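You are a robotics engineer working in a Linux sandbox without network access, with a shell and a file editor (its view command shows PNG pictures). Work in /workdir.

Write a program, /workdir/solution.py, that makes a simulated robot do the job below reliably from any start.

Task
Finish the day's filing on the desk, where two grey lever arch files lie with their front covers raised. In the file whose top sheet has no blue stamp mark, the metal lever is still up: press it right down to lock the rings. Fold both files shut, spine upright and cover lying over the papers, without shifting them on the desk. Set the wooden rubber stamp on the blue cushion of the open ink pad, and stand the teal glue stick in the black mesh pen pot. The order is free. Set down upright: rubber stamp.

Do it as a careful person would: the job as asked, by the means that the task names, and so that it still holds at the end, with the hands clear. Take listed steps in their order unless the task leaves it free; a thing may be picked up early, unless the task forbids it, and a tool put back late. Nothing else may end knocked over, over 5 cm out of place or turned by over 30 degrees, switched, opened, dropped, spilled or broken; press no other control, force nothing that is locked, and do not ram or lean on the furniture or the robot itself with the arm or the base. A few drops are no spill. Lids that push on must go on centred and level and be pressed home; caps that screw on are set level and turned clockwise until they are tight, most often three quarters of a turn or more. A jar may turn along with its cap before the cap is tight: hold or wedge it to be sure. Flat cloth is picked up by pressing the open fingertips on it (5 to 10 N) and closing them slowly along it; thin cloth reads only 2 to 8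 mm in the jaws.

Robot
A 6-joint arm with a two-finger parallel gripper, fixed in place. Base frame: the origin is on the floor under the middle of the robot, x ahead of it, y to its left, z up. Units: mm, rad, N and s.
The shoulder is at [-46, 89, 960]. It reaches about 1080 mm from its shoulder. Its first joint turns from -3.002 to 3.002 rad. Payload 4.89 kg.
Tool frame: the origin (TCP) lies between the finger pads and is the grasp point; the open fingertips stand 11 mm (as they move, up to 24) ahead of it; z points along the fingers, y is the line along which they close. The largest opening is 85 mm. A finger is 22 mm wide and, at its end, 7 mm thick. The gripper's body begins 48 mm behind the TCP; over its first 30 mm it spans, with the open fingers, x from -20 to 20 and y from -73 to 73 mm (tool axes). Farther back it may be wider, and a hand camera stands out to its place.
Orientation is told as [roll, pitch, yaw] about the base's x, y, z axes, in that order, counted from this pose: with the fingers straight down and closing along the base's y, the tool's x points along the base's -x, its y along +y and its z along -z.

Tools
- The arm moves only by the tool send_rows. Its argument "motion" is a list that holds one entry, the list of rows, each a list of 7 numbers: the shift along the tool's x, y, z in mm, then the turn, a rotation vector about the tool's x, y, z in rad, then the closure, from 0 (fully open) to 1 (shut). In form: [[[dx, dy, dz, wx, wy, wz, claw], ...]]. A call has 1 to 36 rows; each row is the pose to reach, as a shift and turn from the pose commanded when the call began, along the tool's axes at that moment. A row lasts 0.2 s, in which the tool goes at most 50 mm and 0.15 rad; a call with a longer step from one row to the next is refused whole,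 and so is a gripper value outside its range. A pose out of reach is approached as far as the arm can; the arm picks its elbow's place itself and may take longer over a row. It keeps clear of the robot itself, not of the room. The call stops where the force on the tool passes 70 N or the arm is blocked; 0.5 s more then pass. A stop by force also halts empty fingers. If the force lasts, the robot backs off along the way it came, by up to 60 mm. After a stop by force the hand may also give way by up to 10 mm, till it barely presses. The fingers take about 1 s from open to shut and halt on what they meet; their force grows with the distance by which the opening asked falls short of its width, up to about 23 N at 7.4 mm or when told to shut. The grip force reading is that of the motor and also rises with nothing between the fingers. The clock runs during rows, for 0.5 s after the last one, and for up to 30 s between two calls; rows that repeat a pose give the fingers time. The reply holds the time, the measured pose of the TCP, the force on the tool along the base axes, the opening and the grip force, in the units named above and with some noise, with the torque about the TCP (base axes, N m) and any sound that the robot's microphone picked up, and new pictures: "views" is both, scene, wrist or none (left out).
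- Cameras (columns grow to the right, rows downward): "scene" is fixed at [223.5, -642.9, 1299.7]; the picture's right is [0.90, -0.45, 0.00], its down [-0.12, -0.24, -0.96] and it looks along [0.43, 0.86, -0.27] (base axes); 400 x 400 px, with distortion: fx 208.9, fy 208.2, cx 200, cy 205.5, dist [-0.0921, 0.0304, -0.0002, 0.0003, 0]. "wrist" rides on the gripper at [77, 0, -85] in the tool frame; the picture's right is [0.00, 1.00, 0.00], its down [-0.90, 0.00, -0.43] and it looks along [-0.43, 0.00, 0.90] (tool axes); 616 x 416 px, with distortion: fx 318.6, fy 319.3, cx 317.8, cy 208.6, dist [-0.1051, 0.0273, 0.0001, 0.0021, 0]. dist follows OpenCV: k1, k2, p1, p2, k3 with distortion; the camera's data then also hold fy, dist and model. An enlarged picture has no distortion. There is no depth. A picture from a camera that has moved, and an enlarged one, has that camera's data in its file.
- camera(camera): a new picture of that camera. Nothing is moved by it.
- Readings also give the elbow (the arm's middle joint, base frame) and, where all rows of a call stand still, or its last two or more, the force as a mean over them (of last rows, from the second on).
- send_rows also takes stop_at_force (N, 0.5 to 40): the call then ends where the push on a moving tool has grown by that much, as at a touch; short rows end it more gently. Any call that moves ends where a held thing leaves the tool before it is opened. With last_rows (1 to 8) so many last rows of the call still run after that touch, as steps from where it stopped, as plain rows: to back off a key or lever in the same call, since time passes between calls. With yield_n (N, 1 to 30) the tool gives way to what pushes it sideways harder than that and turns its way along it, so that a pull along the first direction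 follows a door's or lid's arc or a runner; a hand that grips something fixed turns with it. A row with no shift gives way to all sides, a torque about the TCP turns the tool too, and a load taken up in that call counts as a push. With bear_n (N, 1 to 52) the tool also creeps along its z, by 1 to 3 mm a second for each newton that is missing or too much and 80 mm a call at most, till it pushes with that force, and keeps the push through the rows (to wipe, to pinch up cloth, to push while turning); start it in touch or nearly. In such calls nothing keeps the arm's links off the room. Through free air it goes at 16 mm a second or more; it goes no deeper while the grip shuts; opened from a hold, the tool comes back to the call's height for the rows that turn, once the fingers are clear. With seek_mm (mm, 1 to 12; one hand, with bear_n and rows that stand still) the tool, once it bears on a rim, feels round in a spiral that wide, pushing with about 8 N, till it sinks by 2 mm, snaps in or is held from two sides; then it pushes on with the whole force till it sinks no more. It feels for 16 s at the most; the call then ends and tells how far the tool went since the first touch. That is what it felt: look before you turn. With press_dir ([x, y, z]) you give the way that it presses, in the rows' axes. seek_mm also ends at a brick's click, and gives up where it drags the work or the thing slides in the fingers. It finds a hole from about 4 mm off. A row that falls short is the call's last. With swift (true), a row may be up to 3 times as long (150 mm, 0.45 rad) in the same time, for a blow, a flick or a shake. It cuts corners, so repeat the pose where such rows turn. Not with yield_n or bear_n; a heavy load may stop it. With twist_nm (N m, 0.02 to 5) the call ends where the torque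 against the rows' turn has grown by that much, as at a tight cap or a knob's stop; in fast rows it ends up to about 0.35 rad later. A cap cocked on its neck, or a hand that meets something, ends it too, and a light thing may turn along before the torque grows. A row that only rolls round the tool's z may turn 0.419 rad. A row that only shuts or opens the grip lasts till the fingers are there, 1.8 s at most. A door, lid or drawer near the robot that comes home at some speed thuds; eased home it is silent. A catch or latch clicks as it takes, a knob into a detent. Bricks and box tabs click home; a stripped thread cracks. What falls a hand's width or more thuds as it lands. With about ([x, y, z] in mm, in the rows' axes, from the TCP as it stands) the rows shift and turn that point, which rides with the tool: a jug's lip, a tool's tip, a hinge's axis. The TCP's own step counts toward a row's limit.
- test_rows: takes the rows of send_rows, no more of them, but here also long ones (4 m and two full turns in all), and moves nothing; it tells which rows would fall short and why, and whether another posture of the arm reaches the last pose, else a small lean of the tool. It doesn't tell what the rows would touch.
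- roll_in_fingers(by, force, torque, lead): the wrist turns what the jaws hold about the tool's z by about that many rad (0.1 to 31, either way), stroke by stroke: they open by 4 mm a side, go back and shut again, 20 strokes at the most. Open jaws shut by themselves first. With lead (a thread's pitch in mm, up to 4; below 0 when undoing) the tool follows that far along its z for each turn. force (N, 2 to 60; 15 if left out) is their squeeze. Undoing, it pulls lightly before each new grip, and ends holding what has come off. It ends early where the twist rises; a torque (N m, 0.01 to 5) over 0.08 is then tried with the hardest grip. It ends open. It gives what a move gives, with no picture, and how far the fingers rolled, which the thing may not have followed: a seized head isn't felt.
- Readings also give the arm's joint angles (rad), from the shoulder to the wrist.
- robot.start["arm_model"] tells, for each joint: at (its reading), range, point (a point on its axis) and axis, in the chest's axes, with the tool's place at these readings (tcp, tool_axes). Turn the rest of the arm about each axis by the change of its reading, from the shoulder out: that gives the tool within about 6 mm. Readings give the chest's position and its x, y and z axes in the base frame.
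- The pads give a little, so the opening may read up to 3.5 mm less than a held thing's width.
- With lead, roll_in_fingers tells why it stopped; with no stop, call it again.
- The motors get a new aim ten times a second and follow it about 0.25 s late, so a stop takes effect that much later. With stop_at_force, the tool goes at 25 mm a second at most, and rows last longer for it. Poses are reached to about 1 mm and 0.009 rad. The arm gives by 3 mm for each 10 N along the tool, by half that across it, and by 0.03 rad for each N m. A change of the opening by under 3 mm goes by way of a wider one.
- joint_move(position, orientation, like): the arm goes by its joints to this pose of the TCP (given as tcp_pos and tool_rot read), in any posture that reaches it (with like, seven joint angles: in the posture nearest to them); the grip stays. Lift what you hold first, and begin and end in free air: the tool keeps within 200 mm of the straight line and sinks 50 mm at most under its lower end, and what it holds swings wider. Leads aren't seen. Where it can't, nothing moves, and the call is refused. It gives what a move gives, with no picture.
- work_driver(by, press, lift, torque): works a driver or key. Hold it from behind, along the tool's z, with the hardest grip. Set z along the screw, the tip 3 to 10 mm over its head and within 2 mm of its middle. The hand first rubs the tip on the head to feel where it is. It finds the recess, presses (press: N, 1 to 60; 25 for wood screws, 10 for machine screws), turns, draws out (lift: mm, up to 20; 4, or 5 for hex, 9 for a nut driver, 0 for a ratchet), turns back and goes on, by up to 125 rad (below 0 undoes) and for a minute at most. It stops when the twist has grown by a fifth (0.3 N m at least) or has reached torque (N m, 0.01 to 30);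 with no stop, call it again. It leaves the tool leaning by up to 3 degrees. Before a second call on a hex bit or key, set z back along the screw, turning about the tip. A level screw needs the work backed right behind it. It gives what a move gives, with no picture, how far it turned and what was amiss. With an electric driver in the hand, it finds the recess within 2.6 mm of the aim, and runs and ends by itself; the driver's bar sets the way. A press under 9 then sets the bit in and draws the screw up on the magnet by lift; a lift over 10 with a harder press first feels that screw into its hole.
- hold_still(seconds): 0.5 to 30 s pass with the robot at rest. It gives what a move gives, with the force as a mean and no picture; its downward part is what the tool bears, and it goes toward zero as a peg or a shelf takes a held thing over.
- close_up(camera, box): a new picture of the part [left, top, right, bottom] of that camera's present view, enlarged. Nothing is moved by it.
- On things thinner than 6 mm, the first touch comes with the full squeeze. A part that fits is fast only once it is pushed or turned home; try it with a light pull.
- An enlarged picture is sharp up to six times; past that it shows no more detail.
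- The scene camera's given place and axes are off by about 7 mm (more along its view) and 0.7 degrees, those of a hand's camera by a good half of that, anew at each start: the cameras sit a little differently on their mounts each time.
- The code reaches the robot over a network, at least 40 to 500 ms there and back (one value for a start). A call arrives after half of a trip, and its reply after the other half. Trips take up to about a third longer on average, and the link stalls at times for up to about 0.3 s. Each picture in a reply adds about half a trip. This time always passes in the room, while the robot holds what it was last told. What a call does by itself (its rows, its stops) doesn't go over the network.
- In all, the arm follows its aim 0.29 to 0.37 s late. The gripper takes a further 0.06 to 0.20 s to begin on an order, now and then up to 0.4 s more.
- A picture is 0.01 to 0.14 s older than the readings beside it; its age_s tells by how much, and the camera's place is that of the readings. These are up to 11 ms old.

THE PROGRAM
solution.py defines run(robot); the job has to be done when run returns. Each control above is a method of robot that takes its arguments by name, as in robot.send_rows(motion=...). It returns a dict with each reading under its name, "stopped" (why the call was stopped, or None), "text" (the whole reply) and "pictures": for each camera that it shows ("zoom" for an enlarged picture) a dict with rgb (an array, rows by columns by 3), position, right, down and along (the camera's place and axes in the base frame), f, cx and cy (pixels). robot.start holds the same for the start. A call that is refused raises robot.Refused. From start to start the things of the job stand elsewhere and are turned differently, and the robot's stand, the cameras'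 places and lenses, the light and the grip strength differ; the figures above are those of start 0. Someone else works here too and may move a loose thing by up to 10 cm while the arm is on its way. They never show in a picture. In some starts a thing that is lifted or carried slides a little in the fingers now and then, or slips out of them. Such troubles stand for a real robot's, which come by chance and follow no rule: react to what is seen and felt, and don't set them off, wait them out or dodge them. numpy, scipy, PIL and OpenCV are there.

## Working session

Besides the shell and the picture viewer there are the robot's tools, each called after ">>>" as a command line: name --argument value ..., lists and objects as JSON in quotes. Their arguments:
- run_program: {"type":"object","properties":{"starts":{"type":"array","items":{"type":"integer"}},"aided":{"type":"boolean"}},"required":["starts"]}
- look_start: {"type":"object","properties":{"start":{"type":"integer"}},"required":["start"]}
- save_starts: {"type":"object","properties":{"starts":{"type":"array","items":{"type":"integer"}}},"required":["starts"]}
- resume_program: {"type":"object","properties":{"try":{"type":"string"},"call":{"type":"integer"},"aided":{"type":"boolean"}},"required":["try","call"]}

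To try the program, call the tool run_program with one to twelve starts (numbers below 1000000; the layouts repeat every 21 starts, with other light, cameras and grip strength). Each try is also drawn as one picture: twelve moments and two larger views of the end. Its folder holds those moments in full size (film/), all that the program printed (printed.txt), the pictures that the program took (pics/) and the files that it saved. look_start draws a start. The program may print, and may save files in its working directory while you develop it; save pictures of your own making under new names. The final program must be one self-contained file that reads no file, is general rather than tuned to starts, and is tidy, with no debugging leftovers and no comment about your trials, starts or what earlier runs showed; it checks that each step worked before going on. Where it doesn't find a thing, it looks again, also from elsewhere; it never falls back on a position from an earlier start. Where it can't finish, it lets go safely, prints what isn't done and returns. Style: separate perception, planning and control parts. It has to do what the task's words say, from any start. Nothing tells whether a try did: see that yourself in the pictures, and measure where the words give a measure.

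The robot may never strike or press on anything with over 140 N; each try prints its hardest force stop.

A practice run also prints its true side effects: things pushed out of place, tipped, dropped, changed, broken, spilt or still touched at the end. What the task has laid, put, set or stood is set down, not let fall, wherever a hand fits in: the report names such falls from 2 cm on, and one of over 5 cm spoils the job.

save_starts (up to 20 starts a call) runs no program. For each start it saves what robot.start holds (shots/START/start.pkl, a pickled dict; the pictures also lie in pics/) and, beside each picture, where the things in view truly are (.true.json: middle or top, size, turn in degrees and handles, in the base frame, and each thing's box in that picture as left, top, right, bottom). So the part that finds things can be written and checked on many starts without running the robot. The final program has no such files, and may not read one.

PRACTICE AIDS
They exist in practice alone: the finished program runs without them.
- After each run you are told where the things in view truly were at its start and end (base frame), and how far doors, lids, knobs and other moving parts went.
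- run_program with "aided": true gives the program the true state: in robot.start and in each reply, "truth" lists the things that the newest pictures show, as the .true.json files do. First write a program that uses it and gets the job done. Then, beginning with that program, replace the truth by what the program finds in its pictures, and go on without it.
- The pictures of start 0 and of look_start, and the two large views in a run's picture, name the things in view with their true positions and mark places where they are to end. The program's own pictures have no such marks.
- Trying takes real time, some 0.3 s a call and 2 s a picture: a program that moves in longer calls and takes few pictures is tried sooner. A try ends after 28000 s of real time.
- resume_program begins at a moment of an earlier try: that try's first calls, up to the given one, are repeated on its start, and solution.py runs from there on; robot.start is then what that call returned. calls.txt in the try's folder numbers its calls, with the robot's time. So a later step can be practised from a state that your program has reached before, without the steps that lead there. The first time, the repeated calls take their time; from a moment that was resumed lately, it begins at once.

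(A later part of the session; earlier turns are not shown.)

View /workdir/m_scene.png

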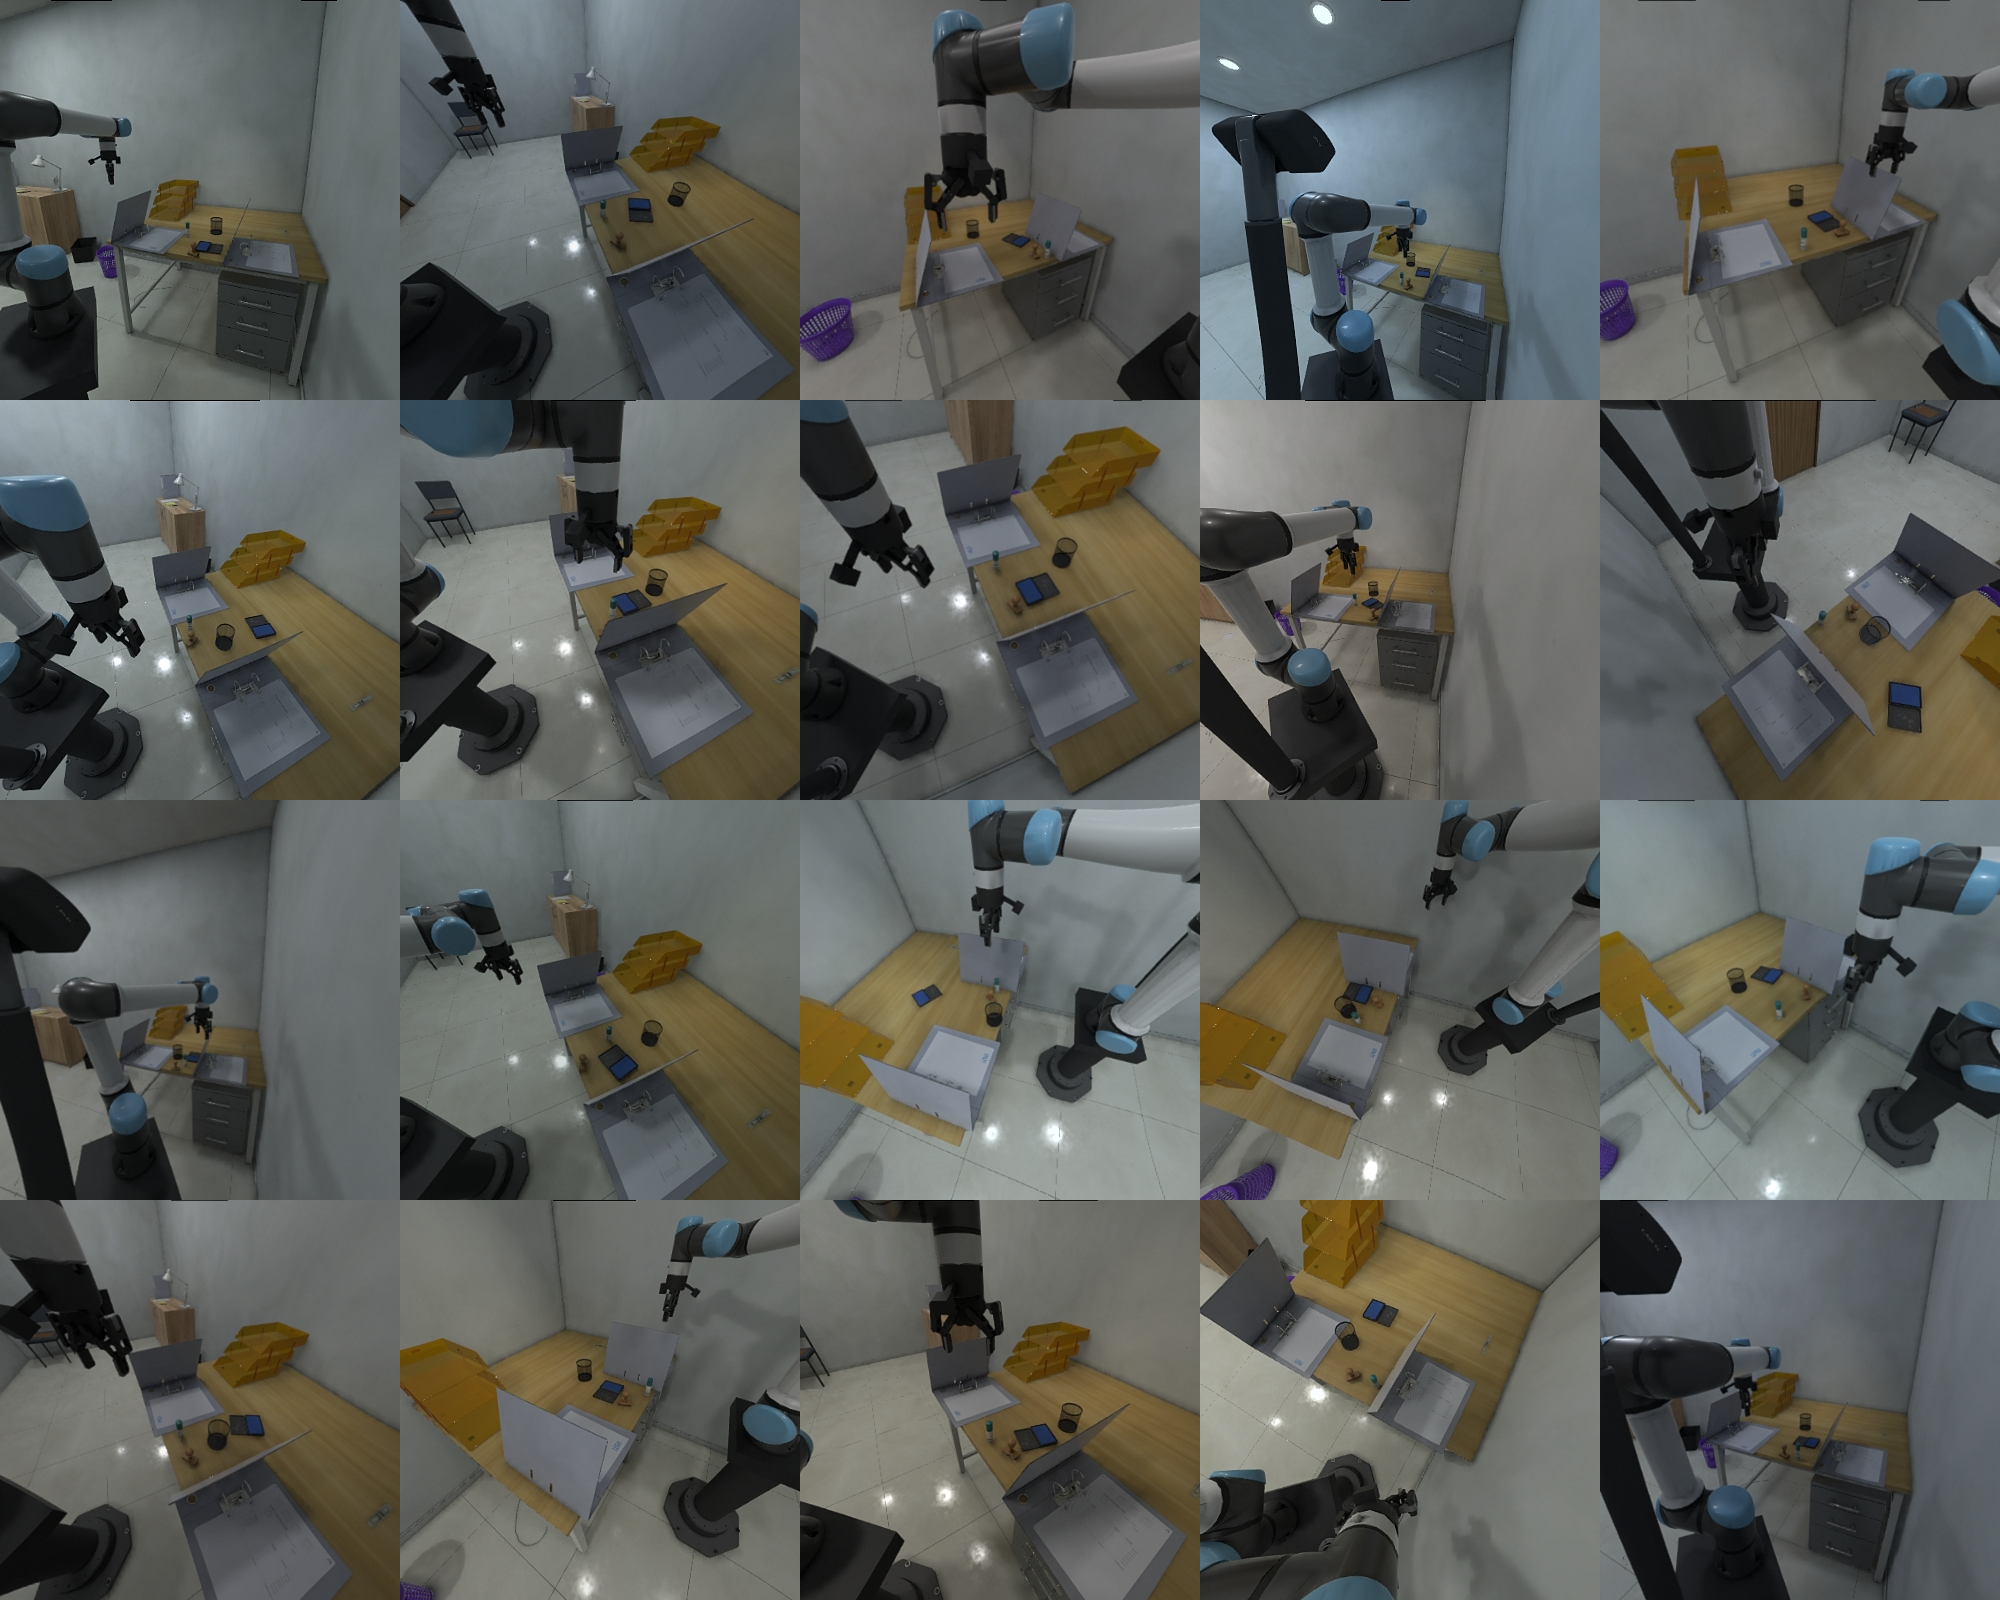

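View /workdir/m_w1.png

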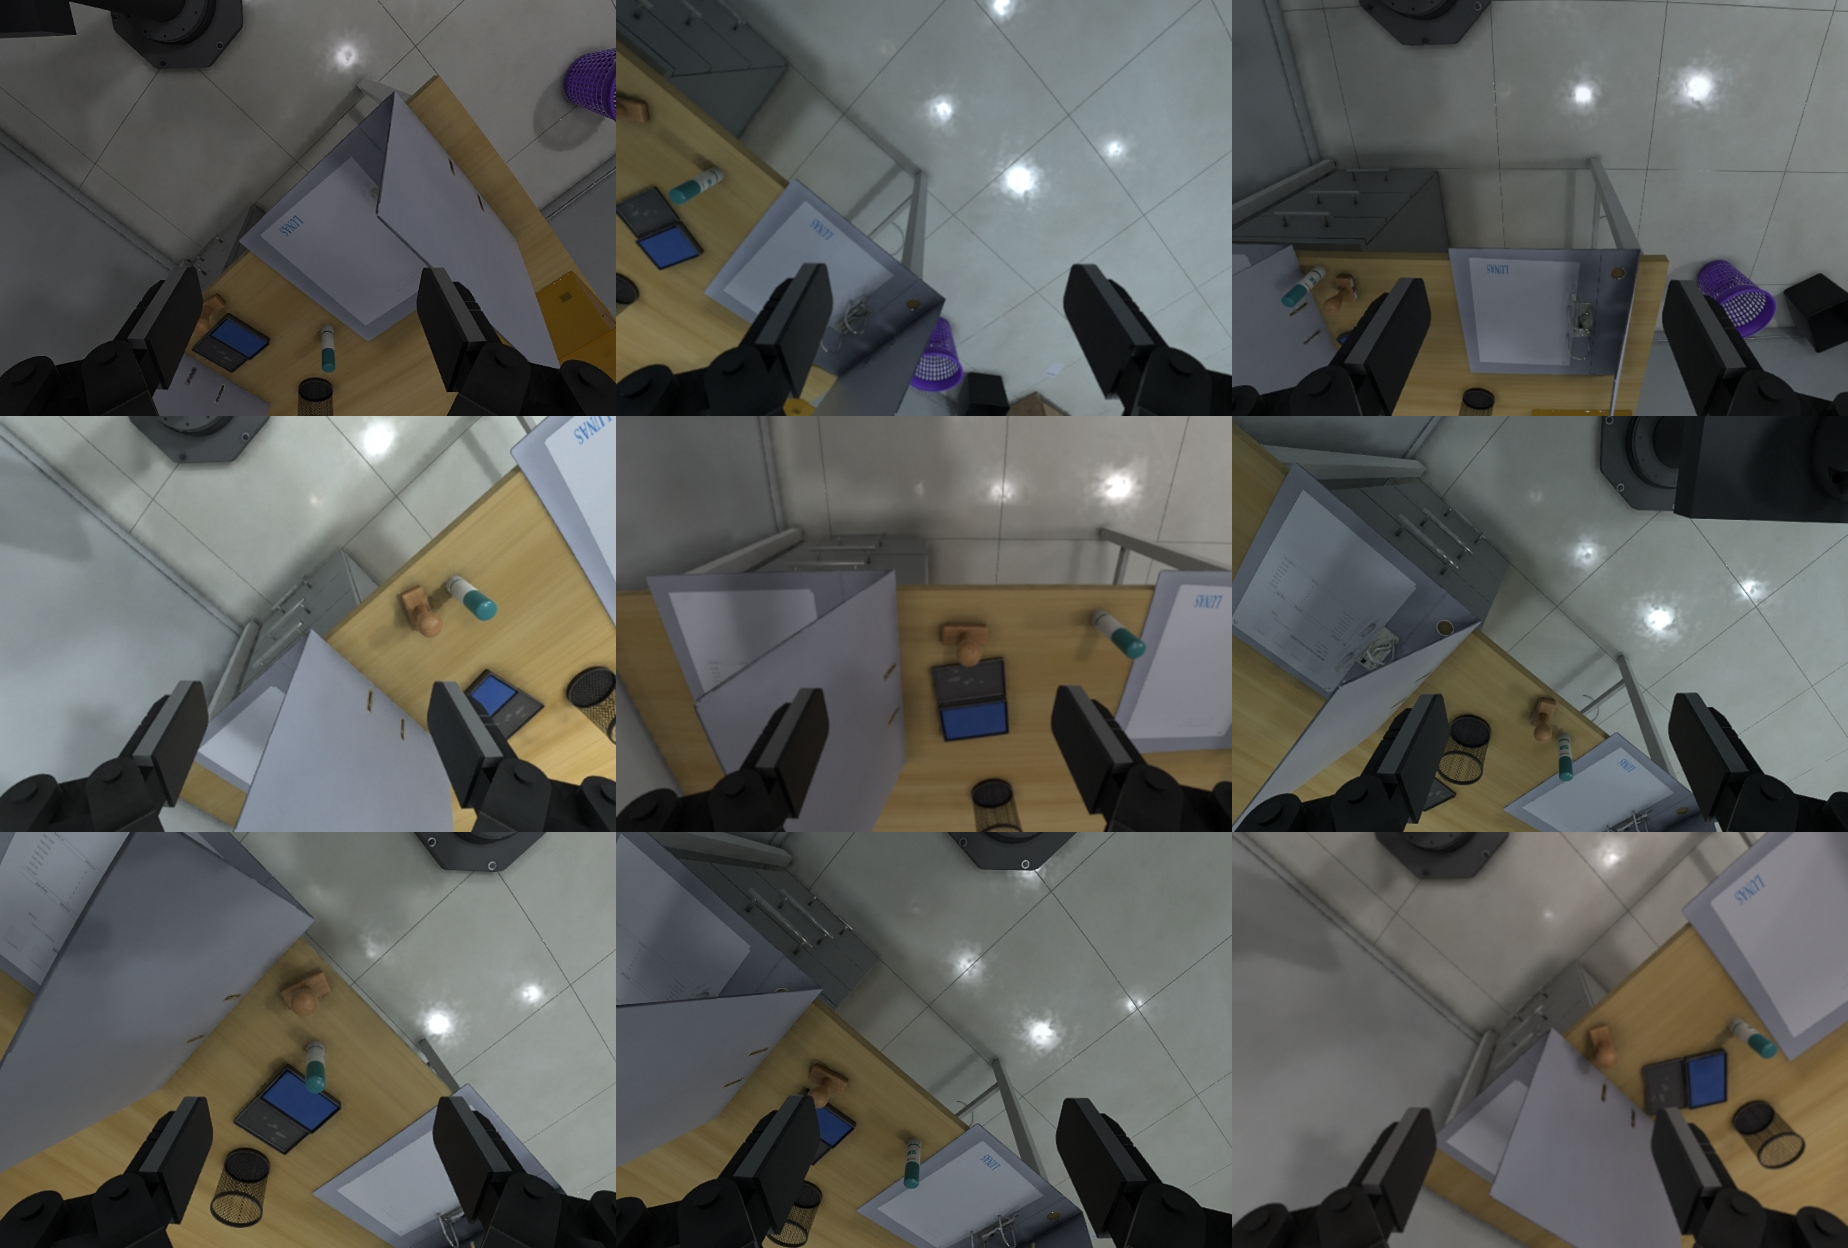

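```bash
cd /workdir; cat > show.py <<'E'
import json,pickle,sys,numpy as np,os
for s in range(21):
    if not os.path.exists(f'shots/{s}'): continue
    d=pickle.load(open(f'shots/{s}/start.pkl','rb'))
    th={}
    for c in ('scene','wrist'):
        for t in json.load(open(f'shots/{s}/pics/000_{c}.true.json'))['things']: th[t['name']]=t
    a=th['bill file spine']['axis']; an=np.arctan2(a[1],a[0]); R=np.array([[np.cos(an),np.sin(an)],[-np.sin(an),np.cos(an)]])
    f=lambda p:'(%4d,%4d)'%tuple(R@np.array(p[:2]))
    g=lambda n:(f(th[n].get('centre',th[n].get('top')))+'%4d'%((th[n]['yaw']-np.degrees(an)+180)%360-180)) if n in th else '-'
    print('%2d'%s,'%3d'%np.degrees(an),'bill',f(th['bill file spine']['pivot']),'vou',f(th['voucher file spine']['pivot']),'stamp',g('rubber stamp'),'pad',g('ink pad'),'glue',g('glue stick')[:11],'pot',g('pen pot')[:11],'tcp',f(d['tcp_pos']),int(d['tcp_pos'][2]), {n[:1]+n[-5:]:th[n]['now'] for n in th if 'lever' in n or 'cover' in n})
d=pickle.load(open(f'shots/6/start.pkl','rb'))
for t in json.load(open(f'shots/6/pics/000_scene.true.json'))['things']:
    if t['name'] in('cash voucher','voucher file','voucher file arches','ink pad'): print(t)
E
python3 show.py
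```

```text
 0  45 bill ( 770, 173) vou ( 770,-498) stamp ( 647,-262)  77 pad ( 741,-287)-177 glue ( 857,-144) pot ( 979,-300) tcp ( 543, 136) 1143 {'bcover': 108.0, 'blever': -0.0}
 1 -45 bill ( 770, 621) vou ( 769, -98) stamp ( 690,  77) 123 pad ( 881, 240) 155 glue ( 685, 237) pot (1078, 200) tcp ( 358, 431) 1147 {'vlever': 68.0}
 2   0 bill ( 770, 524) vou ( 770,-149) stamp ( 692,  17) 178 pad ( 845,  10) -64 glue ( 656, -36) pot (1046, 250) tcp ( 356, 429) 1165 {}
 3  45 bill ( 770, 539) vou ( 770,-149) stamp ( 675,  53) 163 pad ( 886,  24) -76 glue ( 686, 111) pot (1004, 178) tcp ( 511,  19) 1080 {'vcover': 108.0}
 4   0 bill ( 770, 566) vou ( 770,-149) stamp ( 687,  16)  89 pad ( 807,  33)  99 glue ( 666, 210) pot (1039,  85) tcp ( 559, -27) 1073 {'vcover': 108.0}
 5 -45 bill ( 770, 498) vou ( 770,-198) stamp ( 658,  74)  24 pad (1015,  -7)  -9 glue ( 679, 152) pot ( 796,   7) tcp ( 417,-142) 1141 {'vlever': 68.0, 'vcover': 108.0}
 6 -45 bill ( 770, 488) vou ( 770,-198) stamp ( 666, -74) 160 pad ( 833,  43) -86 glue ( 719,  -2) pot ( 972,  74) tcp ( 623, -92) 1078 {'vlever': 68.0, 'vcover': 108.0}
 7 -45 bill ( 770, 648) vou ( 770, -48) stamp ( 709, 122) 104 pad ( 788, 163) -88 glue ( 709, 319) pot ( 985, 255) tcp ( 437, 101) 1124 {'vcover': 108.0}
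 8  45 bill ( 770, 463) vou ( 770,-149) stamp ( 671, -36) -27 pad ( 858,  48) 150 glue ( 808, 144) pot (1008,  67) tcp ( 503,   6) 1144 {'vcover': 108.0}
 9 -45 bill ( 720, 511) vou ( 719, -98) stamp ( 639, 173) -34 pad ( 977,  91)-141 glue ( 589,  48) pot ( 750, 162) tcp ( 495, -90) 1147 {'vlever': 68.0, 'vcover': 108.0}
10  45 bill ( 770, 454) vou ( 770,-149) stamp ( 642,  59) 104 pad ( 803, -16) -90 glue ( 704,  11) pot ( 802, 111) tcp ( 467,-182) 1124 {'vcover': 108.0}
11 -45 bill ( 820, 526) vou ( 820,-148) stamp ( 704,  69)  58 pad ( 850, -16)  13 glue ( 859, 140) pot (1040,  60) tcp ( 525, 351) 1073 {'bcover': 108.0, 'blever': -0.0}
12   0 bill ( 670, 478) vou ( 670,-199) stamp ( 619, -37) -34 pad (1006,  67) 147 glue ( 605,-105) pot ( 561,  87) tcp ( 573,  11) 1162 {'vcover': 108.0}
13  45 bill ( 770, 546) vou ( 770, -50) stamp ( 710, 113)  -7 pad ( 803,  78) -90 glue ( 766, 231) pot ( 840, 196) tcp ( 542,-333) 1060 {'vlever': 68.0, 'vcover': 108.0}
14   0 bill ( 770, 618) vou ( 770, -99) stamp ( 687,  57) 143 pad ( 916,  51) -76 glue ( 692, 235) pot ( 987, 221) tcp ( 361, 256) 1121 {}
15 -45 bill ( 770, 402) vou ( 770,-198) stamp ( 695, -33) 122 pad (1016,  -8)  61 glue ( 700,  79) pot ( 826,  -7) tcp ( 559,  26) 1152 {'vlever': 68.0, 'vcover': 108.0}
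16   0 bill ( 670, 477) vou ( 670,-199) stamp ( 617,  56)  20 pad ( 724,  16)   3 glue ( 551, -67) pot ( 903, -31) tcp ( 559,-184) 1095 {'vcover': 108.0}
17 -45 bill ( 719, 568) vou ( 719,-148) stamp ( 665,  45) -71 pad ( 826,  51)  72 glue ( 634, 146) pot ( 953,  38) tcp ( 544,  53) 1165 {'vlever': 68.0, 'vcover': 108.0}
18 -45 bill ( 719, 561) vou ( 719, -98) stamp ( 652, 106) 142 pad ( 993, 205)-176 glue ( 668,  -2) pot ( 789, 210) tcp ( 380,-227) 1061 {'vlever': 68.0, 'vcover': 108.0}
19  45 bill ( 770, 559) vou ( 770,-149) stamp ( 651, 106)  74 pad ( 843,  10)   1 glue ( 659,  25) pot (1028, 129) tcp ( 430, 176) 1098 {}
{'name': 'ink pad', 'top': [593.0, -535.0, 764.0], 'size': [96.0, 58.0], 'yaw': -131.0}
{'name': 'voucher file arches', 'centre': [396.0, -693.0, 789.0], 'moves': 'turns', 'axis': [-0.71, 0.71, 0.0], 'pivot': [395.0, -694.0, 756.0], 'now': 24.0, 'shut_open': [0.0, 25.0], 'box': [240, 238, 270, 259]}
{'name': 'ink pad', 'centre': [620.0, -559.0, 758.0], 'size': [110.0, 144.0, 16.0], 'yaw': -131.0, 'tilt': 0, 'foot_top_z': [750.0, 766.0], 'box': [212, 190, 252, 215]}
{'name': 'voucher file', 'centre': [304.0, -785.0, 776.0], 'size': [281.0, 350.0, 53.0], 'yaw': -135.0, 'tilt': 0, 'foot_top_z': [750.0, 803.0], 'box': [202, 235, 355, 379]}
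{'name': 'cash voucher', 'centre': [305.0, -782.0, 753.0], 'corners': [[330.0, -969.0, 753.0], [478.0, -819.0, 753.0], [267.0, -610.0, 753.0], [119.0, -759.0, 753.0]], 'top_z': 754.0, 'own_corners': [[267.0, -610.0, 753.0], [119.0, -759.0, 753.0], [330.0, -969.0, 753.0], [478.0, -819.0, 753.0]], 'lies_open': 1.0, 'box': [214, 248, 290, 359]}
{'name': 'cash voucher', 'centre': [308.0, -784.0, 753.0], 'corners': [[329.0, -971.0, 753.0], [480.0, -825.0, 753.0], [273.0, -611.0, 753.0], [122.0, -758.0, 753.0]], 'top_z': 754.0, 'own_corners': [[273.0, -611.0, 753.0], [122.0, -758.0, 753.0], [329.0, -971.0, 753.0], [480.0, -825.0, 753.0]], 'lies_open': 1.0, 'box': [215, 248, 292, 357]}
{'name': 'cash voucher', 'centre': [308.0, -788.0, 754.0], 'corners': [[330.0, -975.0, 753.0], [481.0, -829.0, 753.0], [273.0, -616.0, 753.0], [123.0, -763.0, 753.0]], 'top_z': 755.0, 'own_corners': [[273.0, -616.0, 753.0], [123.0, -763.0, 753.0], [330.0, -975.0, 753.0], [481.0, -829.0, 753.0]], 'lies_open': 1.0, 'box': [217, 247, 343, 357]}
```

>>> look_start --start 20

```text
t: 0.0
tcp_pos: [480.0, -238.4, 1112.8]
tool_rot: [-0.002, 0.002, 0.0]
force: [0.0, -0.2, -0.6]
wrist_torque: [0.0, 0.01, 0.01]
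opening: 85.4
grasp_force: 0.0
joint angles: [-0.796, -0.063, 0.0, 1.709, 1.646, 1.573, -0.796]
elbow: [46.5, 23.3, 1385.2]
chest position: [0.1, 0.2, 960.0]
chest axes: [[1.0, 0.0002, 0.0], [-0.0002, 1.0, 0.0], [0.0, 0.0, 1.0]]
pictures: runs/002_start20/pics/000_scene.png, runs/002_start20/pics/000_wrist.png
```

```bash
mkdir -p /workdir/dev && cd /workdir/dev && cat > xlib.py <<'E'
import numpy as np, cv2, pickle, json
from scipy.spatial.transform import Rotation as Rot
R_DOWN=np.diag([-1.,1.,-1.])
def rx(a): return Rot.from_rotvec([a,0,0]).as_matrix()
def ry(a): return Rot.from_rotvec([0,a,0]).as_matrix()
def rz(a): return Rot.from_rotvec([0,0,a]).as_matrix()
def unit(v): v=np.asarray(v,float); return v/np.linalg.norm(v)
def frame(z,xh):
    z=unit(z); x=np.asarray(xh,float); x=unit(x-z*(x@z)); return np.column_stack([x,np.cross(z,x),z])
class Arm:
    def __init__(s,robot):
        s.r=robot; s.last=robot.start; s.claw=0.; s.n=0; s.truth={}; s.take(robot.start)
    def take(s,rep):
        s.last=rep
        if 'tcp_pos' in rep:
            s.p=np.array(rep['tcp_pos'],float); s.R=Rot.from_euler('xyz',rep['tool_rot']).as_matrix()@R_DOWN
        t=rep.get('truth')
        if t:
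            if isinstance(t,dict): t=t.get('things',t)
            for x in t: s.truth[x['name']]=x
        return rep
    def path(s,poses,step=40,turn=0.12,claw=None,**kw):
        if claw is not None: s.claw=claw
        pts=[]; p,R=s.p,s.R
        for q,Q in poses:
            q=np.asarray(q,float); w=Rot.from_matrix(R.T@Q).as_rotvec()
            n=int(max(1,np.ceil(np.linalg.norm(q-p)/step),np.ceil(np.linalg.norm(w)/turn)))
            pts+=[(p+(q-p)*k/n,R@Rot.from_rotvec(w*k/n).as_matrix()) for k in range(1,n+1)]
            p,R=q,Q
        while pts:
            part,pts=pts[:20],pts[20:]
            rows=[[*map(float,s.R.T@(q-s.p)),*map(float,Rot.from_matrix(s.R.T@Q).as_rotvec()),s.claw] for q,Q in part]
            rep=s.take(s.r.send_rows(motion=[rows],**kw))
            if rep['stopped']:
                print('STOP',rep['stopped']); break
        return rep
    def go(s,p,R=None,**kw): return s.path([(p,s.R if R is None else R)],**kw)
    def grip(s,c,n=1):
        s.claw=c; return s.take(s.r.send_rows(motion=[[[0,0,0,0,0,0,c]]*n]))
    def pic(s,cam='wrist',box=None):
        rep=s.r.close_up(camera=cam,box=box) if box else s.r.camera(camera=cam)
        s.take(rep); return rep
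CAM=np.array([77.,0,-85]); CAMR=np.array([[0,-.902,-.432],[1,0,0],[0,-.432,.902]])
def look(eye,target,down):
    a=unit(np.asarray(target,float)-eye); d=np.asarray(down,float); d=unit(d-a*(d@a))
    C=np.column_stack([np.cross(d,a),d,a]); R=Rot.from_matrix(C@CAMR.T).as_matrix()
    return np.asarray(eye)-R@CAM,R
E
cat > x1.py <<'E'
def run(robot):
    A=Arm(robot)
    print(robot.start.keys()); 
    sp=A.truth['voucher file spine']; u=unit(sp['axis']); v=np.cross([0,0,1],u); z=np.array([0,0,1.])
    D=np.column_stack([u,v,z]); o=np.array(sp['pivot'])
    F=lambda a,b,c:o+D@np.array([a,b,c],float)
    A.go(A.p+[0,0,150])
    for eye,t,d in [(F(-250,300,600),F(0,300,0),u),(F(-200,-200,550),F(0,-100,0),u),(F(-150,-200,300),F(-20,-40,40),u)]:
        p,R=look(eye,t,d); r=A.go(p,R); print(p,r['tcp_pos'],r['joint angles']); r=A.pic()
    print(r['text']); print(r.keys())
    r=A.pic('wrist',[200,120,420,290]); print(r['text'], {k:v for k,v in r['pictures']['zoom'].items() if k!='rgb'}, r['pictures']['zoom']['rgb'].shape)
    p,R=look(F(-280,-60,150),F(-20,-40,40),z); 
    p,R=look(F(-280,-80,150),F(-20,-40,40),u);r=A.go(p,R); print(p,r['tcp_pos'],r['joint angles']); A.pic();A.pic('wrist',[200,120,420,290])
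    A.grip(1.0); A.pic(); A.pic('scene')
    for k,t in A.truth.items(): print(t)
E
cat xlib.py x1.py > ../solution.py
```

```text
(no output)
```

>>> run_program --starts '[6]' --aided true

```text
start 6: the program ran to its end; ended at 14 s after 14 calls; force stops 0; side effects: none; picture: runs/003_start6/film.png
truly, at the start (base frame, mm): voucher file lever middle [376.0, -714.0, 814.0], turned to 68.0 degrees (shut 0.0, open 68.0); voucher file spine middle [431.0, -663.0, 751.0], turned to 0.0 degrees (shut 90.0, open 0.0); bill file spine middle [918.0, -176.0, 751.0], turned to 0.0 degrees (shut 90.0, open 0.0); rubber stamp middle [418.0, -524.0, 789.0], turned 115.0 degrees; ink pad top [593.0, -535.0, 764.0], turned -131.0 degrees; glue stick middle [507.0, -511.0, 798.0], turned 172.0 degrees; pen pot middle [740.0, -635.0, 799.0], turned -141.0 degrees; voucher file cover middle [422.0, -667.0, 887.0], turned to 108.0 degrees (shut 101.0, open 0.0); voucher file arches middle [396.0, -693.0, 789.0], turned to 24.0 degrees (shut 0.0, open 25.0); ink pad middle [620.0, -559.0, 758.0], turned -131.0 degrees; voucher file middle [304.0, -785.0, 776.0], turned -135.0 degrees; cash voucher middle [305.0, -782.0, 753.0], its own corners [[267.0, -610.0, 753.0], [119.0, -759.0, 753.0], [330.0, -969.0, 753.0], [478.0, -819.0, 753.0]], 100% lying open; cash voucher middle [308.0, -784.0, 753.0], its own corners [[273.0, -611.0, 753.0], [122.0, -758.0, 753.0], [329.0, -971.0, 753.0], [480.0, -825.0, 753.0]], 100% lying open; cash voucher middle [308.0, -788.0, 754.0], its own corners [[273.0, -616.0, 753.0], [123.0, -763.0, 753.0], [330.0, -975.0, 753.0], [481.0, -829.0, 753.0]], 100% lying open
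truly, at the end (base frame, mm): voucher file lever middle [376.0, -714.0, 814.0], turned to 68.0 degrees (shut 0.0, open 68.0); voucher file spine middle [431.0, -663.0, 751.0], turned to 0.0 degrees (shut 90.0, open 0.0); bill file spine middle [918.0, -176.0, 751.0], turned to 0.0 degrees (shut 90.0, open 0.0); rubber stamp middle [418.0, -524.0, 789.0], turned 115.0 degrees; ink pad top [593.0, -535.0, 764.0], turned -131.0 degrees; glue stick middle [507.0, -511.0, 798.0], turned 172.0 degrees; pen pot middle [740.0, -635.0, 799.0], turned -141.0 degrees; voucher file cover middle [422.0, -667.0, 887.0], turned to 108.0 degrees (shut 101.0, open 0.0); voucher file arches middle [396.0, -693.0, 789.0], turned to 24.0 degrees (shut 0.0, open 25.0); voucher file middle [304.0, -785.0, 776.0], turned -135.0 degrees; cash voucher middle [305.0, -782.0, 753.0], its own corners [[267.0, -610.0, 753.0], [119.0, -759.0, 753.0], [330.0, -969.0, 753.0], [478.0, -819.0, 753.0]], 100% lying open; cash voucher middle [308.0, -784.0, 753.0], its own corners [[273.0, -611.0, 753.0], [122.0, -758.0, 753.0], [329.0, -971.0, 753.0], [480.0, -825.0, 753.0]], 100% lying open; cash voucher middle [308.0, -788.0, 754.0], its own corners [[273.0, -616.0, 753.0], [123.0, -763.0, 753.0], [330.0, -975.0, 753.0], [481.0, -829.0, 753.0]], 100% lying open; voucher file upper eyelet spring middle [446.0, -646.0, 789.0], slid to -0.0 (shut 0.0, open 2.0); ink pad middle [620.0, -559.0, 758.0], turned -131.0 degrees
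truly, parts that move: voucher file lever turns from 0 (shut) to 68 (open) degrees: 68 at the start, 68 to 68 on the way, 68 at the end; voucher file spine turns from 90 (shut) to 0 (open) degrees: 0 at the start, 0 to 0 on the way, 0 at the end; bill file spine turns from 90 (shut) to 0 (open) degrees: 0 at the start, 0 to 0 on the way, 0 at the end; voucher file cover turns from 101 (shut) to 0 (open) degrees: 108 at the start, 108 to 108 on the way, 108 at the end; voucher file arches turns from 0 (shut) to 25 (open) degrees: 24 at the start, 24 to 24 on the way, 24 at the end; voucher file lower eyelet spring slides from 0 (shut) to 2 (open) mm: 0 at the start, 0 to 0 on the way, 0 at the end; voucher file upper eyelet spring slides from 0 (shut) to 2 (open) mm: -0 at the start, -0 to -0 on the way, -0 at the end
886.0] [-1.782, 0.459, 0.0, 1.984, 2.637, 0.82, -0.789]
{'name': 'voucher file lever', 'centre': [376.0, -714.0, 814.0], 'handles': [[358.0, -707.0, 859.0]], 'moves': 'turns', 'axis': [0.71, 0.71, 0.0], 'pivot': [388.0, -728.0, 768.0], 'now': 68.0, 'shut_open': [0.0, 68.0]}
{'name': 'voucher file spine', 'centre': [431.0, -663.0, 751.0], 'handles': [[308.0, -539.0, 751.0]], 'moves': 'turns', 'axis': [0.71, -0.71, 0.0], 'pivot': [404.0, -685.0, 751.0], 'now': 0.0, 'shut_open': [90.0, 0.0]}
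{'name': 'bill file spine', 'centre': [918.0, -176.0, 751.0], 'handles': [[794.0, -53.0, 751.0]], 'moves': 'turns', 'axis': [0.71, -0.71, 0.0], 'pivot': [890.0, -199.0, 751.0], 'now': 0.0, 'shut_open': [90.0, 0.0]}
{'name': 'rubber stamp', 'centre': [418.0, -524.0, 789.0], 'size': [62.0, 32.0, 78.0], 'yaw': 115.0, 'tilt': 0, 'foot_top_z': [750.0, 828.0], 'handles': [[418.0, -524.0, 811.0]]}
{'name': 'ink pad', 'centre': [620.0, -559.0, 758.0], 'size': [110.0, 144.0, 16.0], 'yaw': -131.0, 'tilt': 0, 'foot_top_z': [750.0, 766.0]}
{'name': 'glue stick', 'centre': [507.0, -511.0, 798.0], 'size': [25.0, 24.0, 97.0], 'yaw': 172.0, 'tilt': 0, 'foot_top_z': [750.0, 847.0]}
{'name': 'pen pot', 'centre': [740.0, -635.0, 799.0], 'size': [80.0, 80.0, 98.0], 'yaw': -141.0, 'tilt': 0, 'foot_top_z': [750.0, 848.0]}
{'name': 'voucher file cover', 'centre': [422.0, -667.0, 887.0], 'handles': [[392.0, -697.0, 1016.0]], 'moves': 'turns', 'axis': [0.71, -0.71, 0.0], 'pivot': [454.0, -635.0, 751.0], 'now': 108.0, 'shut_open': [101.0, 0.0]}
{'name': 'voucher file arches', 'centre': [396.0, -693.0, 789.0], 'moves': 'turns', 'axis': [-0.71, 0.71, 0.0], 'pivot': [395.0, -694.0, 756.0], 'now': 24.0, 'shut_open': [0.0, 25.0]}
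{'name': 'voucher file', 'centre': [304.0, -785.0, 776.0], 'size': [281.0, 350.0, 53.0], 'yaw': -135.0, 'tilt': 0, 'foot_top_z': [750.0, 803.0]}
{'name': 'cash voucher', 'centre': [308.0, -788.0, 754.0], 'corners': [[330.0, -975.0, 753.0], [481.0, -829.0, 753.0], [273.0, -616.0, 753.0], [123.0, -763.0, 753.0]], 'top_z': 755.0, 'own_corners': [[273.0, -616.0, 753.0], [123.0, -763.0, 753.0], [330.0, -975.0, 753.0], [481.0, -829.0, 753.0]], 'lies_open': 1.0}
{'name': 'voucher file lower eyelet spring', 'centre': [443.0, -643.0, 789.0], 'moves': 'slides', 'axis': [-0.71, 0.71, 0.0], 'now': 0.0, 'shut_open': [0.0, 2.0]}
{'name': 'voucher file upper eyelet spring', 'centre': [446.0, -646.0, 789.0], 'moves': 'slides', 'axis': [0.71, -0.71, 0.0], 'now': -0.0, 'shut_open': [0.0, 2.0]}
```

```bash
cd /workdir; ls runs/003_start6 runs/003_start6/pics; head -c 3500 runs/003_start6/printed.txt; cat runs/003_start6/calls.txt | cut -c1-150; cat > dev/mont.py <<'E'
import sys,cv2,numpy as np
def mont(files,cols,out='/workdir/m.png',w=None):
    ims=[cv2.imread(f) if isinstance(f,str) else f for f in files]
    W=w or max(i.shape[1] for i in ims)
    ims=[cv2.resize(i,(W,int(i.shape[0]*W/i.shape[1])),interpolation=cv2.INTER_AREA) if (w or i.shape[1]>W) else i for i in ims]
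    H=max(i.shape[0] for i in ims)
    ims=[cv2.copyMakeBorder(i,0,H-i.shape[0],0,W-i.shape[1],cv2.BORDER_CONSTANT) for i in ims]
    while len(ims)%cols: ims.append(np.zeros_like(ims[0]))
    cv2.imwrite(out,np.vstack([np.hstack(ims[i:i+cols]) for i in range(0,len(ims),cols)]))
if __name__=='__main__':
    mont(sys.argv[3:],int(sys.argv[1]),w=int(sys.argv[2]))
E
python3 dev/mont.py 3 616 $(ls runs/003_start6/pics/*.png | tail -n +3)
```

```text
runs/003_start6:
calls.txt
film
film.png
pics
printed.txt
solution.py

runs/003_start6/pics:
000_scene.json
000_scene.png
000_wrist.json
000_wrist.png
003_wrist.json
003_wrist.png
006_wrist.json
006_wrist.png
008_wrist.json
008_wrist.png
009_zoom.json
009_zoom.png
011_wrist.json
011_wrist.png
012_zoom.json
012_zoom.png
015_wrist.json
015_wrist.png
016_scene.json
016_scene.png
dict_keys(['stopped', 'text', 't', 'tcp_pos', 'tool_rot', 'force', 'wrist_torque', 'opening', 'grasp_force', 'joint angles', 'elbow', 'chest position', 'chest axes', 'truth', 'pictures', 'arm_model'])
[ 490.61354095 -347.34947224 1262.12259299] [492.1, -349.5, 1261.1] [-0.92, 0.197, 0.0, 1.033, 1.178, 1.58, -0.134]
[ 180.82816769 -721.27723352 1210.02006601] [195.6, -697.3, 1207.6] [-1.585, 0.887, 0.0, 0.038, 0.735, 1.524, -0.813]
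[ 240.98560215 -739.37373842  975.78951612] [242.1, -740.2, 977.6] [-1.611, 0.981, 0.0, 0.511, 1.033, 1.244, -0.916]
taken
dict_keys(['stopped', 'text', 'taken', 'truth', 'pictures'])
2.40 times; it has an f, cx and cy of its own {'position': array([ 157.4, -720.7, 1052.9]), 'right': array([0.6017, 0.6013, 0.5258]), 'down': array([ 0.5079, -0.7961,  0.3291]), 'along': array([ 0.6164,  0.069 , -0.7844]), 'f': 765.2, 'cx': 328.3, 'cy': 217.4, 'age_s': 0.027} (417, 616, 3)
[ 233.50933974 -620.26282586  886.64226972] [233.1, -622.0, 886.0] [-1.782, 0.459, 0.0, 1.984, 2.637, 0.82, -0.789]
{'name': 'voucher file lever', 'centre': [376.0, -714.0, 814.0], 'handles': [[358.0, -707.0, 859.0]], 'moves': 'turns', 'axis': [0.71, 0.71, 0.0], 'pivot': [388.0, -728.0, 768.0], 'now': 68.0, 'shut_open': [0.0, 68.0]}
{'name': 'voucher file spine', 'centre': [431.0, -663.0, 751.0], 'handles': [[308.0, -539.0, 751.0]], 'moves': 'turns', 'axis': [0.71, -0.71, 0.0], 'pivot': [404.0, -685.0, 751.0], 'now': 0.0, 'shut_open': [90.0, 0.0]}
{'name': 'bill file spine', 'centre': [918.0, -176.0, 751.0], 'handles': [[794.0, -53.0, 751.0]], 'moves': 'turns', 'axis': [0.71, -0.71, 0.0], 'pivot': [890.0, -199.0, 751.0], 'now': 0.0, 'shut_open': [90.0, 0.0]}
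{'name': 'rubber stamp', 'centre': [418.0, -524.0, 789.0], 'size': [62.0, 32.0, 78.0], 'yaw': 115.0, 'tilt': 0, 'foot_top_z': [750.0, 828.0], 'handles': [[418.0, -524.0, 811.0]]}
{'name': 'ink pad', 'centre': [620.0, -559.0, 758.0], 'size': [110.0, 144.0, 16.0], 'yaw': -131.0, 'tilt': 0, 'foot_top_z': [750.0, 766.0]}
{'name': 'glue stick', 'centre': [507.0, -511.0, 798.0], 'size': [25.0, 24.0, 97.0], 'yaw': 172.0, 'tilt': 0, 'foot_top_z': [750.0, 847.0]}
{'name': 'pen pot', 'centre': [740.0, -635.0, 799.0], 'size': [80.0, 80.0, 98.0], 'yaw': -141.0, 'tilt': 0, 'foot_top_z': [750.0, 848.0]}
{'name': 'voucher file cover', 'centre': [422.0, -667.0, 887.0], 'handles': [[392.0, -697.0, 1016.0]], 'moves': 'turns', 'axis': [0.71, -0.71, 0.0], 'pivot': [454.0, -635.0, 751.0], 'now': 108.0, 'shut_open': [101.0, 0.0]}
{'name': 'voucher file arches', 'centre': [396.0, -693.0, 789.0], 'moves': 'turns', 'axis': [-0.71, 0.71, 0.0], 'pivot': [395.0, -694.0, 756.0], 'now': 24.0, 'shut_open': [0.0, 25.0]}
{'name': 'voucher file', 'centre': [304.0, -785.0, 776.0], 'size': [281.0, 350.0, 53.0], 'yaw': -135.0, 'tilt': 0, 'foot_top_z': [750.0, 803.0]}
{'name': 'cash voucher', 'centre': [308.0, -788.0, 754.0], 'corners': [[330.0, -975.0, 753.0], [481.0, -829.0, 753.0], [273.0, -616.0, 753.0], [123.0, -763.0, 753.0]], 'top_z': 755.0, 'own_corners': [[273.0, -616.0, 753.0], [123.0, -763.0, 753.0], [330.0, -975.0, 753.0], [481.0, -829.0, 753.0]], 'lies_open': 1.0}
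{'name': 'voucher file lower eyelet spring', 'centre': [443.0, -643.0, 789.0], 'moves': 'slides', 'axis': [-0.71, 0.71, 0.0], 'now': 0.0, 'shut_open': [0.0, 2.0]}
{'name': 'voucher file upper eyelet spring', 'centre': [446.0, -646.0, 789.0], 'moves': 'slides', 'axis': [0.71, -0.71, 0.0], 'now': -0.0, 'shut_open': [0.0, 2.0]}
1 1.5 s send_rows
2 3.5 s send_rows
3 3.6 s camera
4 7.2 s send_rows
5 7.3 s camera
6 9.2 s send_rows
7 9.3 s camera
8 9.4 s close_up
9 11.5 s send_rows
10 11.6 s camera
11 11.7 s close_up
12 13.8 s send_rows
13 13.9 s camera
14 13.9 s camera
```

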